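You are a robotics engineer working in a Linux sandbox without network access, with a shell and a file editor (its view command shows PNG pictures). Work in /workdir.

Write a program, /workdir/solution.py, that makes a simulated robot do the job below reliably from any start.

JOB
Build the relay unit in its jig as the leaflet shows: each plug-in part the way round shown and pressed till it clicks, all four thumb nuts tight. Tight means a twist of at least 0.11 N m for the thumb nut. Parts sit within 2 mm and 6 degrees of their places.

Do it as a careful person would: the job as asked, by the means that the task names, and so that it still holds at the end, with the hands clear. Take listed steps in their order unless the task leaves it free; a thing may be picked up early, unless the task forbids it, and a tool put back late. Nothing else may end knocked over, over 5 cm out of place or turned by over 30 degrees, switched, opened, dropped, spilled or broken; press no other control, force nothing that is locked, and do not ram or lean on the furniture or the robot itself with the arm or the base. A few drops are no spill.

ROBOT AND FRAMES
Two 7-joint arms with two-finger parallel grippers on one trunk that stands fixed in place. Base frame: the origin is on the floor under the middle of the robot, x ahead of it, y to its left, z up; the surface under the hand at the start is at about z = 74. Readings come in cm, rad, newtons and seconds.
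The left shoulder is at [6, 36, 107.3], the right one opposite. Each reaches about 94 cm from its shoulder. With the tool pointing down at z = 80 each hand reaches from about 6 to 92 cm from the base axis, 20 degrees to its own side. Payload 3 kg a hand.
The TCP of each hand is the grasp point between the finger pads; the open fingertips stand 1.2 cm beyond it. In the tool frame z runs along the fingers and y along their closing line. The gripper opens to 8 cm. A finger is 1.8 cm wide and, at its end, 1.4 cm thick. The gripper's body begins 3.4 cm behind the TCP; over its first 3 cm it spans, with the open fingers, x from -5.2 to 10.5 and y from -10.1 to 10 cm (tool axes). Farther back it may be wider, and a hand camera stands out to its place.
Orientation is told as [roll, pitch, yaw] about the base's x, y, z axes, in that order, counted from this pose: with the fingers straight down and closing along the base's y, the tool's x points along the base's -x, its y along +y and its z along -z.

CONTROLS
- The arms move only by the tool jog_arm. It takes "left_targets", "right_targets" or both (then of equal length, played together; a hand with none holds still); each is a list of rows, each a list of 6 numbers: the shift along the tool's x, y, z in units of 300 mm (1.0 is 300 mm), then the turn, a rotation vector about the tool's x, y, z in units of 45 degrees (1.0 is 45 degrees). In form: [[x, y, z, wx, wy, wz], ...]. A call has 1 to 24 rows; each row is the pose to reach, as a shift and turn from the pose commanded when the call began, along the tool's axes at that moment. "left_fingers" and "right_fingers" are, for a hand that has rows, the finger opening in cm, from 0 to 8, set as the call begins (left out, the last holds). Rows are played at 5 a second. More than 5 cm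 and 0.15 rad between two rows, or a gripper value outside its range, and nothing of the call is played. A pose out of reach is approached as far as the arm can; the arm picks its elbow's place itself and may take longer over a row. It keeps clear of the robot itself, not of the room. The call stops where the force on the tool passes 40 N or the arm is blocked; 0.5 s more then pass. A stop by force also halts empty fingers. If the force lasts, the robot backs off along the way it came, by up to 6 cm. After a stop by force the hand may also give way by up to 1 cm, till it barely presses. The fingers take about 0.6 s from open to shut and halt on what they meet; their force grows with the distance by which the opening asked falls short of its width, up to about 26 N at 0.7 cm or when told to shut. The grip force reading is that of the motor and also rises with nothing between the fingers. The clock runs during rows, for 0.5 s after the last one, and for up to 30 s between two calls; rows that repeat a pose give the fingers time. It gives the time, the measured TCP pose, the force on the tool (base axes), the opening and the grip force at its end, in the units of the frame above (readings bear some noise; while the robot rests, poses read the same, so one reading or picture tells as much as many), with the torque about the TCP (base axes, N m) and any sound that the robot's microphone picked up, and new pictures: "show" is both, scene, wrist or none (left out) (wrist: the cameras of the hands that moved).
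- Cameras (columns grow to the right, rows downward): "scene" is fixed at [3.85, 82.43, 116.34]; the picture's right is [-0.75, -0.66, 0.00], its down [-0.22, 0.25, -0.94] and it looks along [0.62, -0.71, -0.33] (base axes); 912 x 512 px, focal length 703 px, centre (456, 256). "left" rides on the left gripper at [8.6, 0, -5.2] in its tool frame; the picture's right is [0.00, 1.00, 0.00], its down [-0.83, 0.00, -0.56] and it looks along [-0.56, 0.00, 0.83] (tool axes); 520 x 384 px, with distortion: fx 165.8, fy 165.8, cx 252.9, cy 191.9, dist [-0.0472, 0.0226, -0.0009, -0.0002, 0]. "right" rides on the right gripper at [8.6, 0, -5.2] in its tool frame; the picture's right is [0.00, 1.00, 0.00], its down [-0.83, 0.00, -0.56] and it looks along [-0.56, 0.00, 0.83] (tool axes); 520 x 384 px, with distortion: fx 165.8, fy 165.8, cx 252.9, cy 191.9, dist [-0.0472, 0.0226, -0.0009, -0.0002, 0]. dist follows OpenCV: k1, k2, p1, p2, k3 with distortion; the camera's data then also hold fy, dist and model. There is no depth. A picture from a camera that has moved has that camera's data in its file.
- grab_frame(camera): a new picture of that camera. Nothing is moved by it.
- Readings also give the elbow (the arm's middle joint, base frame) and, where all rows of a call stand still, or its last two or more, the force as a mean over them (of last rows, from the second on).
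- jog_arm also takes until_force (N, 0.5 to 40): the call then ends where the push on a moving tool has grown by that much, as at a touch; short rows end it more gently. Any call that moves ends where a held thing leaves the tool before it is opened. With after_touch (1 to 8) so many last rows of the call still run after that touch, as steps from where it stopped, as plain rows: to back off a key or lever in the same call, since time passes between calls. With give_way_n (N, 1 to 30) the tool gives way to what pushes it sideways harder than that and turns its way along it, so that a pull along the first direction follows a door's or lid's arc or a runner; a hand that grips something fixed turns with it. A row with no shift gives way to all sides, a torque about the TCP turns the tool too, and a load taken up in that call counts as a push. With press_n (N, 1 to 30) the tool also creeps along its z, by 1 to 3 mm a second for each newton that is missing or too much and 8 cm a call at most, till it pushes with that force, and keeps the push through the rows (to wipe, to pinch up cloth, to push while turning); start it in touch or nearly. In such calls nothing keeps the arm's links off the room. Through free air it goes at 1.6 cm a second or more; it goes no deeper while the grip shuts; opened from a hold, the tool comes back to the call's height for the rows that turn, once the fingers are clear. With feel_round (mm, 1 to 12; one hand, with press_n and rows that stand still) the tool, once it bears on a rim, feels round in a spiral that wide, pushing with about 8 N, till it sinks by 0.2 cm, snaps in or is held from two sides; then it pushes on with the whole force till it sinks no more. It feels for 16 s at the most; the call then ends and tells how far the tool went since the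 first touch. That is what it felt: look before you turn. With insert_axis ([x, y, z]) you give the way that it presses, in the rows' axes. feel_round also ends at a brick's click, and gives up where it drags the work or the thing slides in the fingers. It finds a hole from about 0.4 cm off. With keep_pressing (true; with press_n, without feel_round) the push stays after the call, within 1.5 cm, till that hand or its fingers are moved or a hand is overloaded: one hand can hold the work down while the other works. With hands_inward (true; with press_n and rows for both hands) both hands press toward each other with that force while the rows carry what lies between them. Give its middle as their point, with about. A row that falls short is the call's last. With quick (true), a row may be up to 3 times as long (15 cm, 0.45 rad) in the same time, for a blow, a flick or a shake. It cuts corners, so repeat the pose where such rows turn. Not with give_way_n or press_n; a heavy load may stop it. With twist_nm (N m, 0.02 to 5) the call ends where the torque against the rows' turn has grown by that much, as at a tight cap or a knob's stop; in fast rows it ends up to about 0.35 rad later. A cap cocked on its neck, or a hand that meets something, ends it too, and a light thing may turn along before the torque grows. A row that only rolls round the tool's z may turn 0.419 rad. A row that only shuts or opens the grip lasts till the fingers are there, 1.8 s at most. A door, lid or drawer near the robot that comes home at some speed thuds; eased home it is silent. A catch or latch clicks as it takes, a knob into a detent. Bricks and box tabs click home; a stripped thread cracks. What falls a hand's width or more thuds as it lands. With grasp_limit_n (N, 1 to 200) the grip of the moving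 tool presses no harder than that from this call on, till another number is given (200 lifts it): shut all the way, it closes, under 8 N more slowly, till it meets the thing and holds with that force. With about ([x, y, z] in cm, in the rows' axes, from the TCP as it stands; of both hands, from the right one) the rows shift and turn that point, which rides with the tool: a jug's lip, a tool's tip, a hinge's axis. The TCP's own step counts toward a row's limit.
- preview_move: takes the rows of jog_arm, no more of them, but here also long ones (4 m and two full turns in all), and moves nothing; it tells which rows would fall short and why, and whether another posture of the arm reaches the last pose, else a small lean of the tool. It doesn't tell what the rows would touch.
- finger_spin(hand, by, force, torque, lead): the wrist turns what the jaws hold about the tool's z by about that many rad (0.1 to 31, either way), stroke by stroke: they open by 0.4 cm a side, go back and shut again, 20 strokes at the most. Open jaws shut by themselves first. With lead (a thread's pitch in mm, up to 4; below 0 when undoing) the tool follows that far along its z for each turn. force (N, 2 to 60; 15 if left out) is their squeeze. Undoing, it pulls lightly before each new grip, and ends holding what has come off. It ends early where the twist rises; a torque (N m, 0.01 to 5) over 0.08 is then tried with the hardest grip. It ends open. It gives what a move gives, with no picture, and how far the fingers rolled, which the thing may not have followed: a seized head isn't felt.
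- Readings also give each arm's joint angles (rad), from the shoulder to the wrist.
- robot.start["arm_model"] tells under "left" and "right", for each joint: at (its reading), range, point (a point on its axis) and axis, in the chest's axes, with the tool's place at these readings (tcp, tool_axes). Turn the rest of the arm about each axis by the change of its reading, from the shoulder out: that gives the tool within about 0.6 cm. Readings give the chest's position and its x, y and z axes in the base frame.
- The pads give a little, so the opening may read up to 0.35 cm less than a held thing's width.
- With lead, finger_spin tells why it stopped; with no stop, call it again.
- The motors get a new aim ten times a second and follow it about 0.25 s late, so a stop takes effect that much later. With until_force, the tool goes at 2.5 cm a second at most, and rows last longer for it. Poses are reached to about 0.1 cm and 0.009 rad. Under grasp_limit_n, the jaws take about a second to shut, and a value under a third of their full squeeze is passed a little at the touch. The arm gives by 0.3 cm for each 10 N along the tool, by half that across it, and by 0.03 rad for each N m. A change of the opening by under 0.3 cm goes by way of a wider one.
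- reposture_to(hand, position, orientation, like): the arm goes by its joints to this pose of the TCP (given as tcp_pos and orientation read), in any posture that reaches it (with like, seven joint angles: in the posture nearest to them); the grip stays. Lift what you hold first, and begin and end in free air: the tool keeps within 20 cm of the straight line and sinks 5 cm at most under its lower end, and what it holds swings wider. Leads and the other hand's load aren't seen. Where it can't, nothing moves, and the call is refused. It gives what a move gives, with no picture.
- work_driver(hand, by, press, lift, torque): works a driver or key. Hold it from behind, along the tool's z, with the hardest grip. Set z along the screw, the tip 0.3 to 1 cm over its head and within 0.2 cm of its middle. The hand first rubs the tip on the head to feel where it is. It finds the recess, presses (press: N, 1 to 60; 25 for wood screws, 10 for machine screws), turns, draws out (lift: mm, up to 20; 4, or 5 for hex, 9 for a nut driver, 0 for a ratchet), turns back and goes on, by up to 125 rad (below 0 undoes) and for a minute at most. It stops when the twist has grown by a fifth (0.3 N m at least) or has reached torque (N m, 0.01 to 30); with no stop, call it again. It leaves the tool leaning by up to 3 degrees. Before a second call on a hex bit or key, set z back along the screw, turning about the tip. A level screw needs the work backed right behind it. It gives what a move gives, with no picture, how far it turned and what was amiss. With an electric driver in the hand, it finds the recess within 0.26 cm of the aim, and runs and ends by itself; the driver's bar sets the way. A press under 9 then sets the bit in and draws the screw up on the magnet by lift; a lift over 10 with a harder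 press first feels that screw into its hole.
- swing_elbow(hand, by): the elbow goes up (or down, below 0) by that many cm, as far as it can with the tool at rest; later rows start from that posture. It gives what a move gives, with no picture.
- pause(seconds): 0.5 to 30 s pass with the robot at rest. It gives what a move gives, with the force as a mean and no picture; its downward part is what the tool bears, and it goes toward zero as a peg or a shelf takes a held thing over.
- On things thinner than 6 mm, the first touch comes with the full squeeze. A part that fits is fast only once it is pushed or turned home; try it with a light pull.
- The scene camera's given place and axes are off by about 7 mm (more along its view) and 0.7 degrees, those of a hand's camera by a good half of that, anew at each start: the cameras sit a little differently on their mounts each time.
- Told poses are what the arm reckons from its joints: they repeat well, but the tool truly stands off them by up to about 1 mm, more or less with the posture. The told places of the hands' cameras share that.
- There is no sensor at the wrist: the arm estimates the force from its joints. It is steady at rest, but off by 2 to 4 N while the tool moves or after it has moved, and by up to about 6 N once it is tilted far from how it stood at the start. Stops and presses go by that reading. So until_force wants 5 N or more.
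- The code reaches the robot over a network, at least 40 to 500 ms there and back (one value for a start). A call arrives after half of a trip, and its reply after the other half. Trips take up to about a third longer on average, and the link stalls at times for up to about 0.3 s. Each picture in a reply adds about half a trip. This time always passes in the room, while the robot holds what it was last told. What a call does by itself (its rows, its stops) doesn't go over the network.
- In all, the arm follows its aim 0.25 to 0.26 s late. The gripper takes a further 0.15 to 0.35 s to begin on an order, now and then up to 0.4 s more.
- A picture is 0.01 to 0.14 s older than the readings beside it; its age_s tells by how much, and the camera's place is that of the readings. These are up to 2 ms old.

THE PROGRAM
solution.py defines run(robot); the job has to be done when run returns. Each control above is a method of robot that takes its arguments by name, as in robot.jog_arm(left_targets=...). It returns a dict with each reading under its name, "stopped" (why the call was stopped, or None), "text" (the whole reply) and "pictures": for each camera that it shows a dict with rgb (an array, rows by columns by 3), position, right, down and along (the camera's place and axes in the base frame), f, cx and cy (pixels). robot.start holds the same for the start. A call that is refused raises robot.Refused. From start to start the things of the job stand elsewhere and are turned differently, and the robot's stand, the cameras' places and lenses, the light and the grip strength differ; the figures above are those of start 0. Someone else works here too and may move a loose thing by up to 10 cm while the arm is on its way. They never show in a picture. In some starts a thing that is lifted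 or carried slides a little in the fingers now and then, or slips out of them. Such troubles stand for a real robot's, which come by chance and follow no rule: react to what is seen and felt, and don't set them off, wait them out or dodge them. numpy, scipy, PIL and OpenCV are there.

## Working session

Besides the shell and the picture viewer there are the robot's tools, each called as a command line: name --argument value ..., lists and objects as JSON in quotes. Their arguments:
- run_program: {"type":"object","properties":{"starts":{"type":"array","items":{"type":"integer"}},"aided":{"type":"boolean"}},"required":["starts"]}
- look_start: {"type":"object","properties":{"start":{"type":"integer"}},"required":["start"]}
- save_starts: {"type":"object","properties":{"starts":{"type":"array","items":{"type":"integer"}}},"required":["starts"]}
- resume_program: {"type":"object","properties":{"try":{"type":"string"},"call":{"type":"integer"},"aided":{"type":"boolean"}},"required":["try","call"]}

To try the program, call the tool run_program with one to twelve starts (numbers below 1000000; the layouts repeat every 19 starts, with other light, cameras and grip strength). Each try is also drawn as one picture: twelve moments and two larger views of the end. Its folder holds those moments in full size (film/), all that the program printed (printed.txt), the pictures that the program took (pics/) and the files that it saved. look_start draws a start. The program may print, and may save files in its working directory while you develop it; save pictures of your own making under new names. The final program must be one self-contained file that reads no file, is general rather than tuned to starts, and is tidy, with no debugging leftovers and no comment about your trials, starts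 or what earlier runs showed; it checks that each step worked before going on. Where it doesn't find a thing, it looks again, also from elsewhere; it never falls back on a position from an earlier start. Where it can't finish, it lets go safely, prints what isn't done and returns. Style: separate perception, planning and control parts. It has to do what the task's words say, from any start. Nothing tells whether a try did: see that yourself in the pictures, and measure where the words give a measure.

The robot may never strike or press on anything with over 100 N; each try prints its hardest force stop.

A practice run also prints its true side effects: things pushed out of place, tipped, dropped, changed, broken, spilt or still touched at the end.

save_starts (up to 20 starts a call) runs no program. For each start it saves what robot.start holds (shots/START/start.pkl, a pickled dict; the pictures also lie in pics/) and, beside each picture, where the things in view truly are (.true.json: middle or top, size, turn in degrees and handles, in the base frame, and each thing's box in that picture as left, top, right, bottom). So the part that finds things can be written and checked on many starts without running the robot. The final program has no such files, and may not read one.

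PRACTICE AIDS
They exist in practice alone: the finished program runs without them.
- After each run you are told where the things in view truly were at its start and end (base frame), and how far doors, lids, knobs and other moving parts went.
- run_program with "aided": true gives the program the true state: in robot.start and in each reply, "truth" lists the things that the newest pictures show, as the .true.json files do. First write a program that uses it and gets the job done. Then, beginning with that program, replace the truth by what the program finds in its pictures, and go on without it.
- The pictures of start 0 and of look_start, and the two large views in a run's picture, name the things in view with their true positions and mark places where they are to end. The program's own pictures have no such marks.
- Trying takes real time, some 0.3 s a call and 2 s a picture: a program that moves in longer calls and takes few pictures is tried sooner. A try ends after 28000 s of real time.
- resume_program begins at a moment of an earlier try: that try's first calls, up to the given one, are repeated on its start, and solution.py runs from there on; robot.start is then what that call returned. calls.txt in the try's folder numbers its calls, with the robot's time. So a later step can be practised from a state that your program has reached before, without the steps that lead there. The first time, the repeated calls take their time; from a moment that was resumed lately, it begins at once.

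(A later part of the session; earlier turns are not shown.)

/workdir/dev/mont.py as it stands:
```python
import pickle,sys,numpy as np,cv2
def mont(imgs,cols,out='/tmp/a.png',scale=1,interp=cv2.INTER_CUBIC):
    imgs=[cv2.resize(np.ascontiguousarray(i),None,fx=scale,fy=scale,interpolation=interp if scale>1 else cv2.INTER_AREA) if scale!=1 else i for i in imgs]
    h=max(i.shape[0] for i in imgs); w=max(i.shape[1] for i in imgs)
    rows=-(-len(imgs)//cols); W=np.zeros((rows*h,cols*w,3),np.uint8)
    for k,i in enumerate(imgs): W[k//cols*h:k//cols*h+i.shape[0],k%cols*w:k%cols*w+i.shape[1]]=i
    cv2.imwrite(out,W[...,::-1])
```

```bash
cd /workdir && cat src/f_planning.py src/h_control.py dev/x3.py dev/lib.py
```

```text
# =============================================================================================
# Planning
# =============================================================================================

UPPER_ARM, FOREARM, FOREARM_BEND = 32.66, 39.28, np.radians(12.1)
WRIST_OFFSET, TOOL_LENGTH = 8.8, 20.7
HAND_BULK = Bulk(HAND_BODY)


@functools.lru_cache
def finger_bulk(opening):
    return Bulk([(fingers(opening), shift())])


@dataclass
class Posture:
    """An arm with its elbow up. The roll is the last joint's angle from its middle, in degrees."""
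    elbow: np.ndarray
    wrist: np.ndarray
    stretch: float
    wrist_bend: float
    roll: float

    @property
    def is_feasible(self):
        return 27 < self.stretch < 70.6 and 17 < self.wrist_bend < 165 and abs(self.roll) < 152

    @property
    def strain(self):
        return float(ramp(self.stretch, 64, 70.6) + ramp(self.wrist_bend, 35, 17)
                     + ramp(abs(self.roll), 100, 160))


class Reach:
    """What one arm can reach."""

    def __init__(self, side, readings):
        model = readings['arm_model'][side]
        self.side, self.sign = side, 1 if side == 'left' else -1
        self.shoulder = np.array(readings['chest position']) + model['point'][0]
        self.middle_yaw = self.sign * np.degrees(np.mean(model['range'][6]))

    def posture(self, tool):
        axis = tool[:3, 2]
        flange = tool[:3, 3] - TOOL_LENGTH * axis
        forearm = unit(unit((flange - self.shoulder) * [1, 1, 0]) - Z)
        for _ in range(8):
            back = -unit(forearm - (forearm @ axis) * axis)
            span = flange + WRIST_OFFSET * back - self.shoulder
            stretch, outwards = length(span), unit(span * [1, 1, 0])
            cosine = (FOREARM ** 2 + stretch ** 2 - UPPER_ARM ** 2) / (2 * FOREARM * stretch)
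            slope = np.arcsin(span[2] / stretch) - np.arccos(np.clip(cosine, -1, 1))
            forearm = outwards * np.cos(slope - FOREARM_BEND) + Z * np.sin(slope - FOREARM_BEND)
        wrist = self.shoulder + span
        yaw = np.degrees(np.arctan2(back @ tool[:3, 1], back @ tool[:3, 0]))
        return Posture(wrist - FOREARM * (outwards * np.cos(slope) + Z * np.sin(slope)), wrist, stretch,
                       np.degrees(np.arctan2(-forearm @ back, forearm @ axis)),
                       wrapped(yaw - self.middle_yaw))

    def coordinates(self, tool):
        """Position, tilt and yaw of the tool, the yaw counted the way that the wrist can go."""
        swing = np.cross(-Z, tool[:3, 2])
        tilt = unit(swing) * np.arctan2(length(swing), -tool[2, 2])
        yaw = heading(Rotation.from_rotvec(-tilt).apply(-tool[:3, 0]))
        posture = self.posture(tool)
        expected = heading(posture.wrist - self.shoulder) + self.middle_yaw + posture.roll
        return np.r_[tool[:3, 3], tilt[:2], np.radians(expected + wrapped(yaw - expected))]


def from_coordinates(values):
    return from_step(np.r_[values[:5], 0]) @ turn(Z, np.degrees(values[5])) @ DOWN


def along_path(corners, stride, angle):
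    """Coordinates at even steps along straight legs; the first corner is left out."""
    steps = []
    for start, end in zip(corners, corners[1:]):
        count = int(np.ceil(max(length((end - start)[:3]) / stride, length((end - start)[3:]) / angle)))
        steps += [start + (end - start) * (k + 1) / count for k in range(count)]
    return steps


class Clearance:
    """Tells how much room an arm has among given obstacles."""

    def __init__(self, reach, obstacles):
        self.reach, self.bulk = reach, Bulk(obstacles)

    def of_fingers(self, tool, opening, enough=2.0):
        return finger_bulk(round(opening, 1)).gap(tool, self.bulk, enough)

    def of_arm(self, tool, enough=3.0):
        """The least gap of the hand's body and the forearm; negative where out of reach."""
        posture = self.reach.posture(tool)
        if not posture.is_feasible:
            return -1.0
        links = np.linspace(posture.wrist, posture.elbow, 8)
        return HAND_BULK.gap(tool, self.bulk, min(enough, self.bulk.distances(links).min() - 8))

    def of_all(self, tool, opening, load=None, enough=2.0):
        gap = min(self.of_arm(tool, enough), self.of_fingers(tool, opening, enough))
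        return gap if load is None else min(gap, load.gap(tool, self.bulk, enough))

    def route(self, start, goal, opening, load=None):
        """Corners of a low, free way between two tool poses, or None."""
        first, last = self.reach.coordinates(start), self.reach.coordinates(goal)
        tight = [self.of_all(tool, opening, load) - 0.15 for tool in (start, goal)]

        @functools.lru_cache(None)
        def is_free(one, other):
            for values in along_path([np.array(one), np.array(other)], 1.5, 0.15):
                needed = min(1.3, *(gap + 0.25 * length((values - end)[:2]) + 2 * length((values - end)[3:])
                                    for gap, end in zip(tight, (first, last))))
                if self.of_all(from_coordinates(values), opening, load) < needed:
                    return False
            return True

        def drawn_in(values, distance, height):
            towards = unit((self.reach.shoulder - values[:3]) * [1, 1, 0])
            far = ramp(length((self.reach.shoulder - values[:3])[:2]), 40, 62)
            return np.r_[values[:2] + distance * far * towards[:2], height, values[3:]]

        for rise, distance, upright in sorted(
                itertools.product((0, 2, 4, 7, 11, 17), (0, 6, 14, 24), (False, True)),
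                key=lambda way: way[0] + 0.6 * way[1] + 5 * way[2]):
            height = max(first[2], last[2]) + rise
            ends = [[drawn_in(end, 0, min(height, end[2] + 4) if distance else height),
                     drawn_in(end, distance, height)] for end in (first, last)]
            middle = (ends[0][1] + ends[1][1]) / 2 * [1, 1, 1, not upright, not upright, 1]
            corners = [first, *ends[0], middle, *ends[1][::-1], last]
            if all(is_free(tuple(one), tuple(other)) for one, other in zip(corners, corners[1:])):
                return corners
        return None

    def viewpoints(self, target, distance, yaw, pitch, opening=8.0):
        """Free tool poses that aim the hand's camera at a point, nearest to the wish first."""
        choices = itertools.product(range(-180, 180, 20), (0, -15, 15, -30, 30, -45), (0, 3, 7, 12))
        for swing, tip, farther in sorted(choices, key=lambda c: abs(c[0]) / 12 + abs(c[1]) / 8 + c[2]):
            tool = turn(Z, yaw + swing) @ turn(Y, pitch + tip) @ DOWN
            tool[:3, 3] = target - carry(tool @ HAND_CAMERA, (distance + farther) * Z)
            if abs(pitch + tip) <= 35 and self.of_all(tool, opening) >= 1.5:
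                yield tool


# =============================================================================================
# Control
# =============================================================================================

ROW_UNITS = np.array([30, 30, 30, np.pi / 4, np.pi / 4, np.pi / 4])
MOST_ROWS = 24


class Setback(Exception):
    """A step did not go as planned; it may be tried again after a fresh look."""


class Link:
    """The calls to the robot, its newest readings, and the sounds that it has heard."""

    def __init__(self, robot):
        self.robot, self.readings, self.sounds = robot, dict(robot.start), []

    def call(self, control, **arguments):
        try:
            reply = getattr(self.robot, control)(**arguments)
        except self.robot.Refused as refusal:
            raise Setback(f'{control} was refused: {refusal}') from refusal
        self.readings.update(reply)
        self.sounds += [line for line in reply['text'].splitlines() if line.startswith('heard')]
        return reply


class Arm:
    """Moves one hand to poses in the base frame."""

    def __init__(self, link, side):
        self.link, self.side = link, side
        self.reach = Reach(side, link.readings)
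        self.aim = self.tool

    def reading(self, name):
        return np.array(self.link.readings[f'{self.side}_{name}'])

    @property
    def tool(self):
        rotation = Rotation.from_euler('xyz', self.reading('orientation')).as_matrix()
        return pose(rotation, self.reading('tcp_pos')) @ DOWN

    @property
    def opening(self):
        return float(self.reading('gripper_width'))

    def play(self, poses, opening=None, **options):
        """One call through the poses; keeps track of the pose that the robot is commanded to."""
        rows = [(step_between(self.aim, each) / ROW_UNITS).tolist() for each in poses]
        if opening is not None:
            options[f'{self.side}_fingers'] = float(np.clip(opening, 0, 8))
        reply = self.link.call('jog_arm', **{f'{self.side}_targets': rows}, **options)
        miss = step_between(poses[-1], self.tool)
        if reply['stopped'] or 'press_n' in options or length(miss[:3]) > 0.5 or length(miss[3:]) > 0.03:
            self.aim = self.tool
        else:
            drift = min(1.0, 0.25 + separation(self.aim, poses[-1])[0] / 25)
            self.aim = poses[-1] @ from_step(miss * np.repeat([drift, 0.3], 3))
        return reply

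    def follow(self, poses, opening=None, settle=1):
        """Moves through the poses, and raises if the hand doesn't get there."""
        poses = [*poses, *[poses[-1]] * settle]
        for first in range(0, len(poses), MOST_ROWS):
            batch = poses[first:first + MOST_ROWS]
            reply = self.play(batch, opening)
            distance, angle = separation(self.tool, batch[-1])
            if reply['stopped'] or distance > 0.9 or angle > 3:
                raise Setback(f'the {self.side} hand fell short: {reply["stopped"] or "out of reach"}')

    def line(self, goal, stride):
        step = step_between(self.aim, goal)
        count = int(np.ceil(max(length(step[:3]) / stride, length(step[3:]) / 0.1, 1)))
        return [self.aim @ from_step(step * (k + 1) / count) for k in range(count)]

    def move(self, goal, stride=1.5, opening=None, settle=1):
        self.follow(self.line(goal, stride), opening, settle)

    def travel(self, corners, stride, opening=None, settle=1):
        """Follows a route, setting off and arriving gently."""
        steps = [corners[0], *along_path(corners, stride, 0.13)]
        if len(steps) > 2:
            steps = [steps[0], 0.6 * steps[0] + 0.4 * steps[1], *steps[1:-1],
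                     0.4 * steps[-2] + 0.6 * steps[-1], steps[-1]]
        self.follow([from_coordinates(values) for values in steps[1:] or steps], opening, settle)

    def set_fingers(self, opening, **options):
        self.play([self.aim], opening, **options)

import pickle, time
LOG=open('log.txt','w')
def log(*a): print(*a,file=LOG,flush=True)
np.set_printoptions(precision=3,suppress=True,linewidth=170)
def run(robot):
    t0=time.time(); link=Link(robot); arms={s:Arm(link,s) for s in ('left','right')}; shots=[]
    def shot(arm,name):
        r=link.call('grab_frame',camera=arm.side); d=dict(r['pictures'][arm.side]); d.update(name=name,cam=arm.side,T=arm.tool,w=arm.opening,truth=r.get('truth'),q=arm.reading('joint angles')); shots.append(d)
        return View(d,arm.side,blockers=[(HAND_BODY[0][0],arm.tool),(fingers(8.,.4),arm.tool)])
    def plain(arm,T): arm.travel([arm.reach.coordinates(arm.aim),arm.reach.coordinates(T)],4.5,settle=3)
    park=lambda a:shift(38,a.reach.sign*58,102)@turn(Z,0)@DOWN
    plain(arms['right'],park(arms['right']))
    L=arms['left']; plain(L,shift(56,10,106)@turn(Y,15)@DOWN); f=find_jig([shot(L,'over')],74); log(f.pose[:3,3],f.support)
    bench=shift(*f.pose[:2,3],74)@turn(Z,heading(f.pose[:,0]))
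    obst=[(s,bench@p) for s,p in FURNITURE]+[(JIG,bench@shift(z=1.2)),(BENCH_TOP,bench@shift(z=5))]
    for side,m in (('left',-1),('right',1)):
        arm=arms[side]; C=Clearance(arm.reach,obst)
        for name,x,y,d,yaw,pitch in (('jig',0,0,22,0,-5),('jig',0,4,22,130,20),('jig',0,3,22,-50,25),('s',8,-22,26,40,30),('s',32,-18,26,100,20),('s',30,20,26,0,15),('s',42,2,26,20,25)):
            for T in C.viewpoints(carry(bench,[m*x,y,1]),d,m*yaw,pitch):
                t1=time.time(); r=C.route(arm.aim,T,8)
                if r: break
            t2=time.time(); arm.travel(r,4.5,settle=3); shot(arm,name); p=arm.reach.posture(arm.tool); log(side,arm.reach.coordinates(T),arm.reading('joint angles'),'%.2f %.0f'%(np.radians(p.wrist_bend),p.roll),p.elbow-arm.reading('elbow'),'%.2f'%(t2-t1))
        arm.travel(C.route(arm.aim,park(arm),8),4.5)
    pickle.dump(dict(shots=shots,bench=bench),open('shots.pkl','wb')); log(time.time()-t0,time.ctime())
import sys,glob,pickle,json,time,os
os.environ.setdefault('OPENBLAS_NUM_THREADS','1')
sys.path.insert(0,'/workdir/dev')
from mont import mont
for _f in sorted(glob.glob('/workdir/src/*.py')): exec(compile(open(_f).read(),_f,'exec'))
np.set_printoptions(precision=3,suppress=True,linewidth=170)
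def overlay(view,items,zoom=4,pad=12,others=(),size=None):
    px=np.vstack([view.project(carry(p,s.corners)) for s,p in items])
    lo=np.clip(px.min(0)-pad,0,view.size-8).astype(int); hi=np.maximum(np.clip(px.max(0)+pad,0,view.size).astype(int),lo+8)
    if size: zoom=size/max(hi-lo)
    im=cv2.resize(view.raw[lo[1]:hi[1],lo[0]:hi[0]],None,fx=zoom,fy=zoom,interpolation=cv2.INTER_CUBIC)
    for s,p in items:
        e=visible_edges(view,s,p,others)
        if e is None: continue
        for q in e[1]:
            c=((q-lo+.5)*zoom-.5); cv2.circle(im,(int(c[0]*8),int(c[1]*8)),5,(255,0,255),-1,cv2.LINE_AA,3)
    return im if view.camera=='scene' else im[::-1,::-1].copy()
def shape_fit(groups,make,par,free,mounts,iters=(4,3,2,1.5,1.5),fit_mount=False,vsd=(.05,.1),verbose=True):
    """groups: list of [views,pose]; joint fit of poses, per-view error, shape parameters, mounts"""
    par=dict(par); cams=sorted(mounts); V=[(g,v) for g in range(len(groups)) for v in groups[g][0]]
    dv=np.zeros((len(V),6)); n=6*len(groups)+6*len(cams)+6*len(V)+len(free); o1=6*len(groups); o2=o1+6*len(cams); o3=o2+6*len(V)
    for reach in iters:
        sh=make(par); alt=[make(dict(par,**{k:par[k]+1e-2})) for k in free]; J=[];O=[];W=[]
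        for i,(g,v) in enumerate(V):
            key=getattr(v,'key',v.camera)
            v.pose=v.told@mounts[key]@from_step(dv[i]); P=groups[g][1]
            m=match_edges(v,sh,P,reach)
            if m is None: continue
            j=np.zeros((len(m.points),n)); j[:,6*g:6*g+6]=leverage(m,P); c=cams.index(key)
            j[:,o1+6*c:o1+6*c+6]=j[:,o2+6*i:o2+6*i+6]=-leverage(m,v.pose)
            loc=carry(inverse(P),m.points); u=(loc-sh.centres[m.solids])/sh.halves[m.solids]
            for k,a in enumerate(alt): j[:,o3+k]=(((a.centres[m.solids]+u*a.halves[m.solids]-loc)/1e-2)*(m.slopes@P[:3,:3])).sum(1)
            J.append(j);O.append(m.offsets);W.append(m.weights)
        J=np.vstack(J);O=np.concatenate(O);W=np.concatenate(W)
        sd=np.r_[[2,2,2,.3,.3,.3]*len(groups),([.4]*3+[.01]*3 if fit_mount else [1e-6]*6)*len(cams),([vsd[0]]*3+[np.radians(vsd[1])]*3)*len(V),[.3]*len(free)]
        pull=np.zeros(n); pull[o2:o3]=-dv.ravel()
        st,inf=robust_solve(J,O,W,np.diag(sd**-2.),pull,.5*reach)
        for g in range(len(groups)): groups[g][1]=groups[g][1]@from_step(st[6*g:6*g+6])
        for c,k in enumerate(cams): mounts[k]=mounts[k]@from_step(st[o1+6*c:o1+6*c+6])
        dv+=st[o2:o3].reshape(-1,6)
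        for k,f in enumerate(free): par[f]+=st[o3+k]
    e=np.sqrt(np.diag(np.linalg.inv(inf)))
    if verbose: print('res %.3f'%(1.48*np.median(abs(O-J@st)[W>.2])),' '.join('%s=%.3f(%.0f)'%(f,par[f],1000*e[o3+k]) for k,f in enumerate(free)))
    return par,dv
```

```bash
cd /workdir && cat dev/mont.py && cat runs/010_start0/log.txt && ls runs/010_start0 && python3 -c "
import sys; sys.path.insert(0,'dev')
from lib import *
d=pickle.load(open('runs/010_start0/shots.pkl','rb'))
mont([s['rgb'][::-1,::-1] for s in d['shots']],4,scale=0.9)
print(d['shots'][3]['truth'][:3])
"
```

```text
import pickle,sys,numpy as np,cv2
def mont(imgs,cols,out='/tmp/a.png',scale=1,interp=cv2.INTER_CUBIC):
    imgs=[cv2.resize(np.ascontiguousarray(i),None,fx=scale,fy=scale,interpolation=interp if scale>1 else cv2.INTER_AREA) if scale!=1 else i for i in imgs]
    h=max(i.shape[0] for i in imgs); w=max(i.shape[1] for i in imgs)
    rows=-(-len(imgs)//cols); W=np.zeros((rows*h,cols*w,3),np.uint8)
    for k,i in enumerate(imgs): W[k//cols*h:k//cols*h+i.shape[0],k%cols*w:k%cols*w+i.shape[1]]=i
    cv2.imwrite(out,W[...,::-1])
[69.987  3.877 74.487] 0.8404851153295291
left [65.133  3.877 87.621  0.    -0.087  0.   ] [ 0.339  0.586  0.182  1.782 -0.22   0.716  0.651] 0.71 77 [-1.221 -2.21   0.139] 0.03
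left [73.387  3.13  88.49   0.267 -0.224 -2.269] [ 0.267  0.857  0.361  1.328 -0.73   1.047 -1.375] 0.95 -41 [-2.201 -3.859  0.723] 0.03
left [74.341  5.467 88.357 -0.334  0.28   0.873] [0.202 0.991 0.211 1.04  0.237 1.288 1.117] 1.32 105 [-0.638 -1.93   0.049] 0.03
left [50.327 10.143 92.112  0.337  0.401 -0.698] [ 0.211  0.41   0.374  1.902 -0.195  1.386 -0.014] 1.37 39 [-2.007 -3.143  0.307] 0.03
left [52.25  36.066 92.368  0.344 -0.061 -1.745] [-0.127 -0.002  0.199  2.512 -0.569  0.681 -1.218] 0.68 -25 [-0.047  0.004  0.028] 0.04
left [84.241 33.718 91.304  0.    -0.    -0.   ] [-0.021  0.97   0.094  0.977 -0.086  1.196  0.063] 1.19 47 [-0.003 -0.846  0.012] 0.03
left [73.699 45.359 92.306  0.149  0.41  -0.349] [-0.119  0.866  0.058  1.098 -0.215  1.578 -0.386] 1.57 22 [ 0.09  -0.547  0.035] 0.02
right [65.133  3.877 87.621  0.    -0.087  0.   ] [ 0.627  0.693 -0.03   1.588 -0.047  0.789  0.639] 0.79 -83 [ 0.272 -0.296 -0.078] 0.08
right [73.387  4.561 88.49  -0.267 -0.224  2.269] [ 0.506  1.012  0.19   1.007 -0.557  1.159 -1.431] 1.12 40 [-0.994  1.353  0.172] 0.03
right [73.708  1.874 88.357  0.41   0.149 -1.222] [0.396 0.949 0.042 1.124 0.456 1.082 1.417] 1.09 -125 [-0.199  0.4   -0.007] 0.05
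right [50.199 -2.039 92.112 -0.337  0.401  0.698] [ 0.471  0.524  0.223  1.696 -0.115  1.457  0.04 ] 1.45 -43 [-1.602  1.939  0.08 ] 0.04
right [ 51.742 -28.025  92.368  -0.344  -0.061   1.745] [ 0.145  0.021  0.11   2.47  -0.525  0.75  -1.087] 0.75 17 [0.025 0.045 0.027] 0.03
right [ 83.764 -26.28   91.304   0.     -0.      0.   ] [ 0.133  0.984 -0.017  0.951  0.021  1.21   0.117] 1.21 -52 [ 0.032 -0.122 -0.012] 0.04
right [ 73.032 -37.635  92.306  -0.149   0.41    0.349] [ 0.042  0.82  -0.037  1.171 -0.115  1.562 -0.311] 1.56 -28 [ 0.024 -0.383  0.007] 0.03
58.93740630149841 Wed Dec 23 11:36:04 2026
calls.txt
film
film.png
log.txt
pics
printed.txt
shots.pkl
solution.py
[{'name': 'main board', 'centre': [71.7, 46.1, 75.9], 'size': [17.0, 11.0, 3.0], 'yaw': -9.0, 'tilt': 4, 'foot_top_z': [74.0, 77.9]}, {'name': 'long spacer', 'centre': [58.1, -6.8, 76.0], 'size': [1.2, 1.2, 4.0], 'yaw': -133.0, 'tilt': 0, 'foot_top_z': [74.0, 78.0]}, {'name': 'long spacer', 'centre': [59.1, -1.9, 76.0], 'size': [1.2, 1.2, 4.0], 'yaw': 0.0, 'tilt': 0, 'foot_top_z': [74.0, 78.0]}]
```

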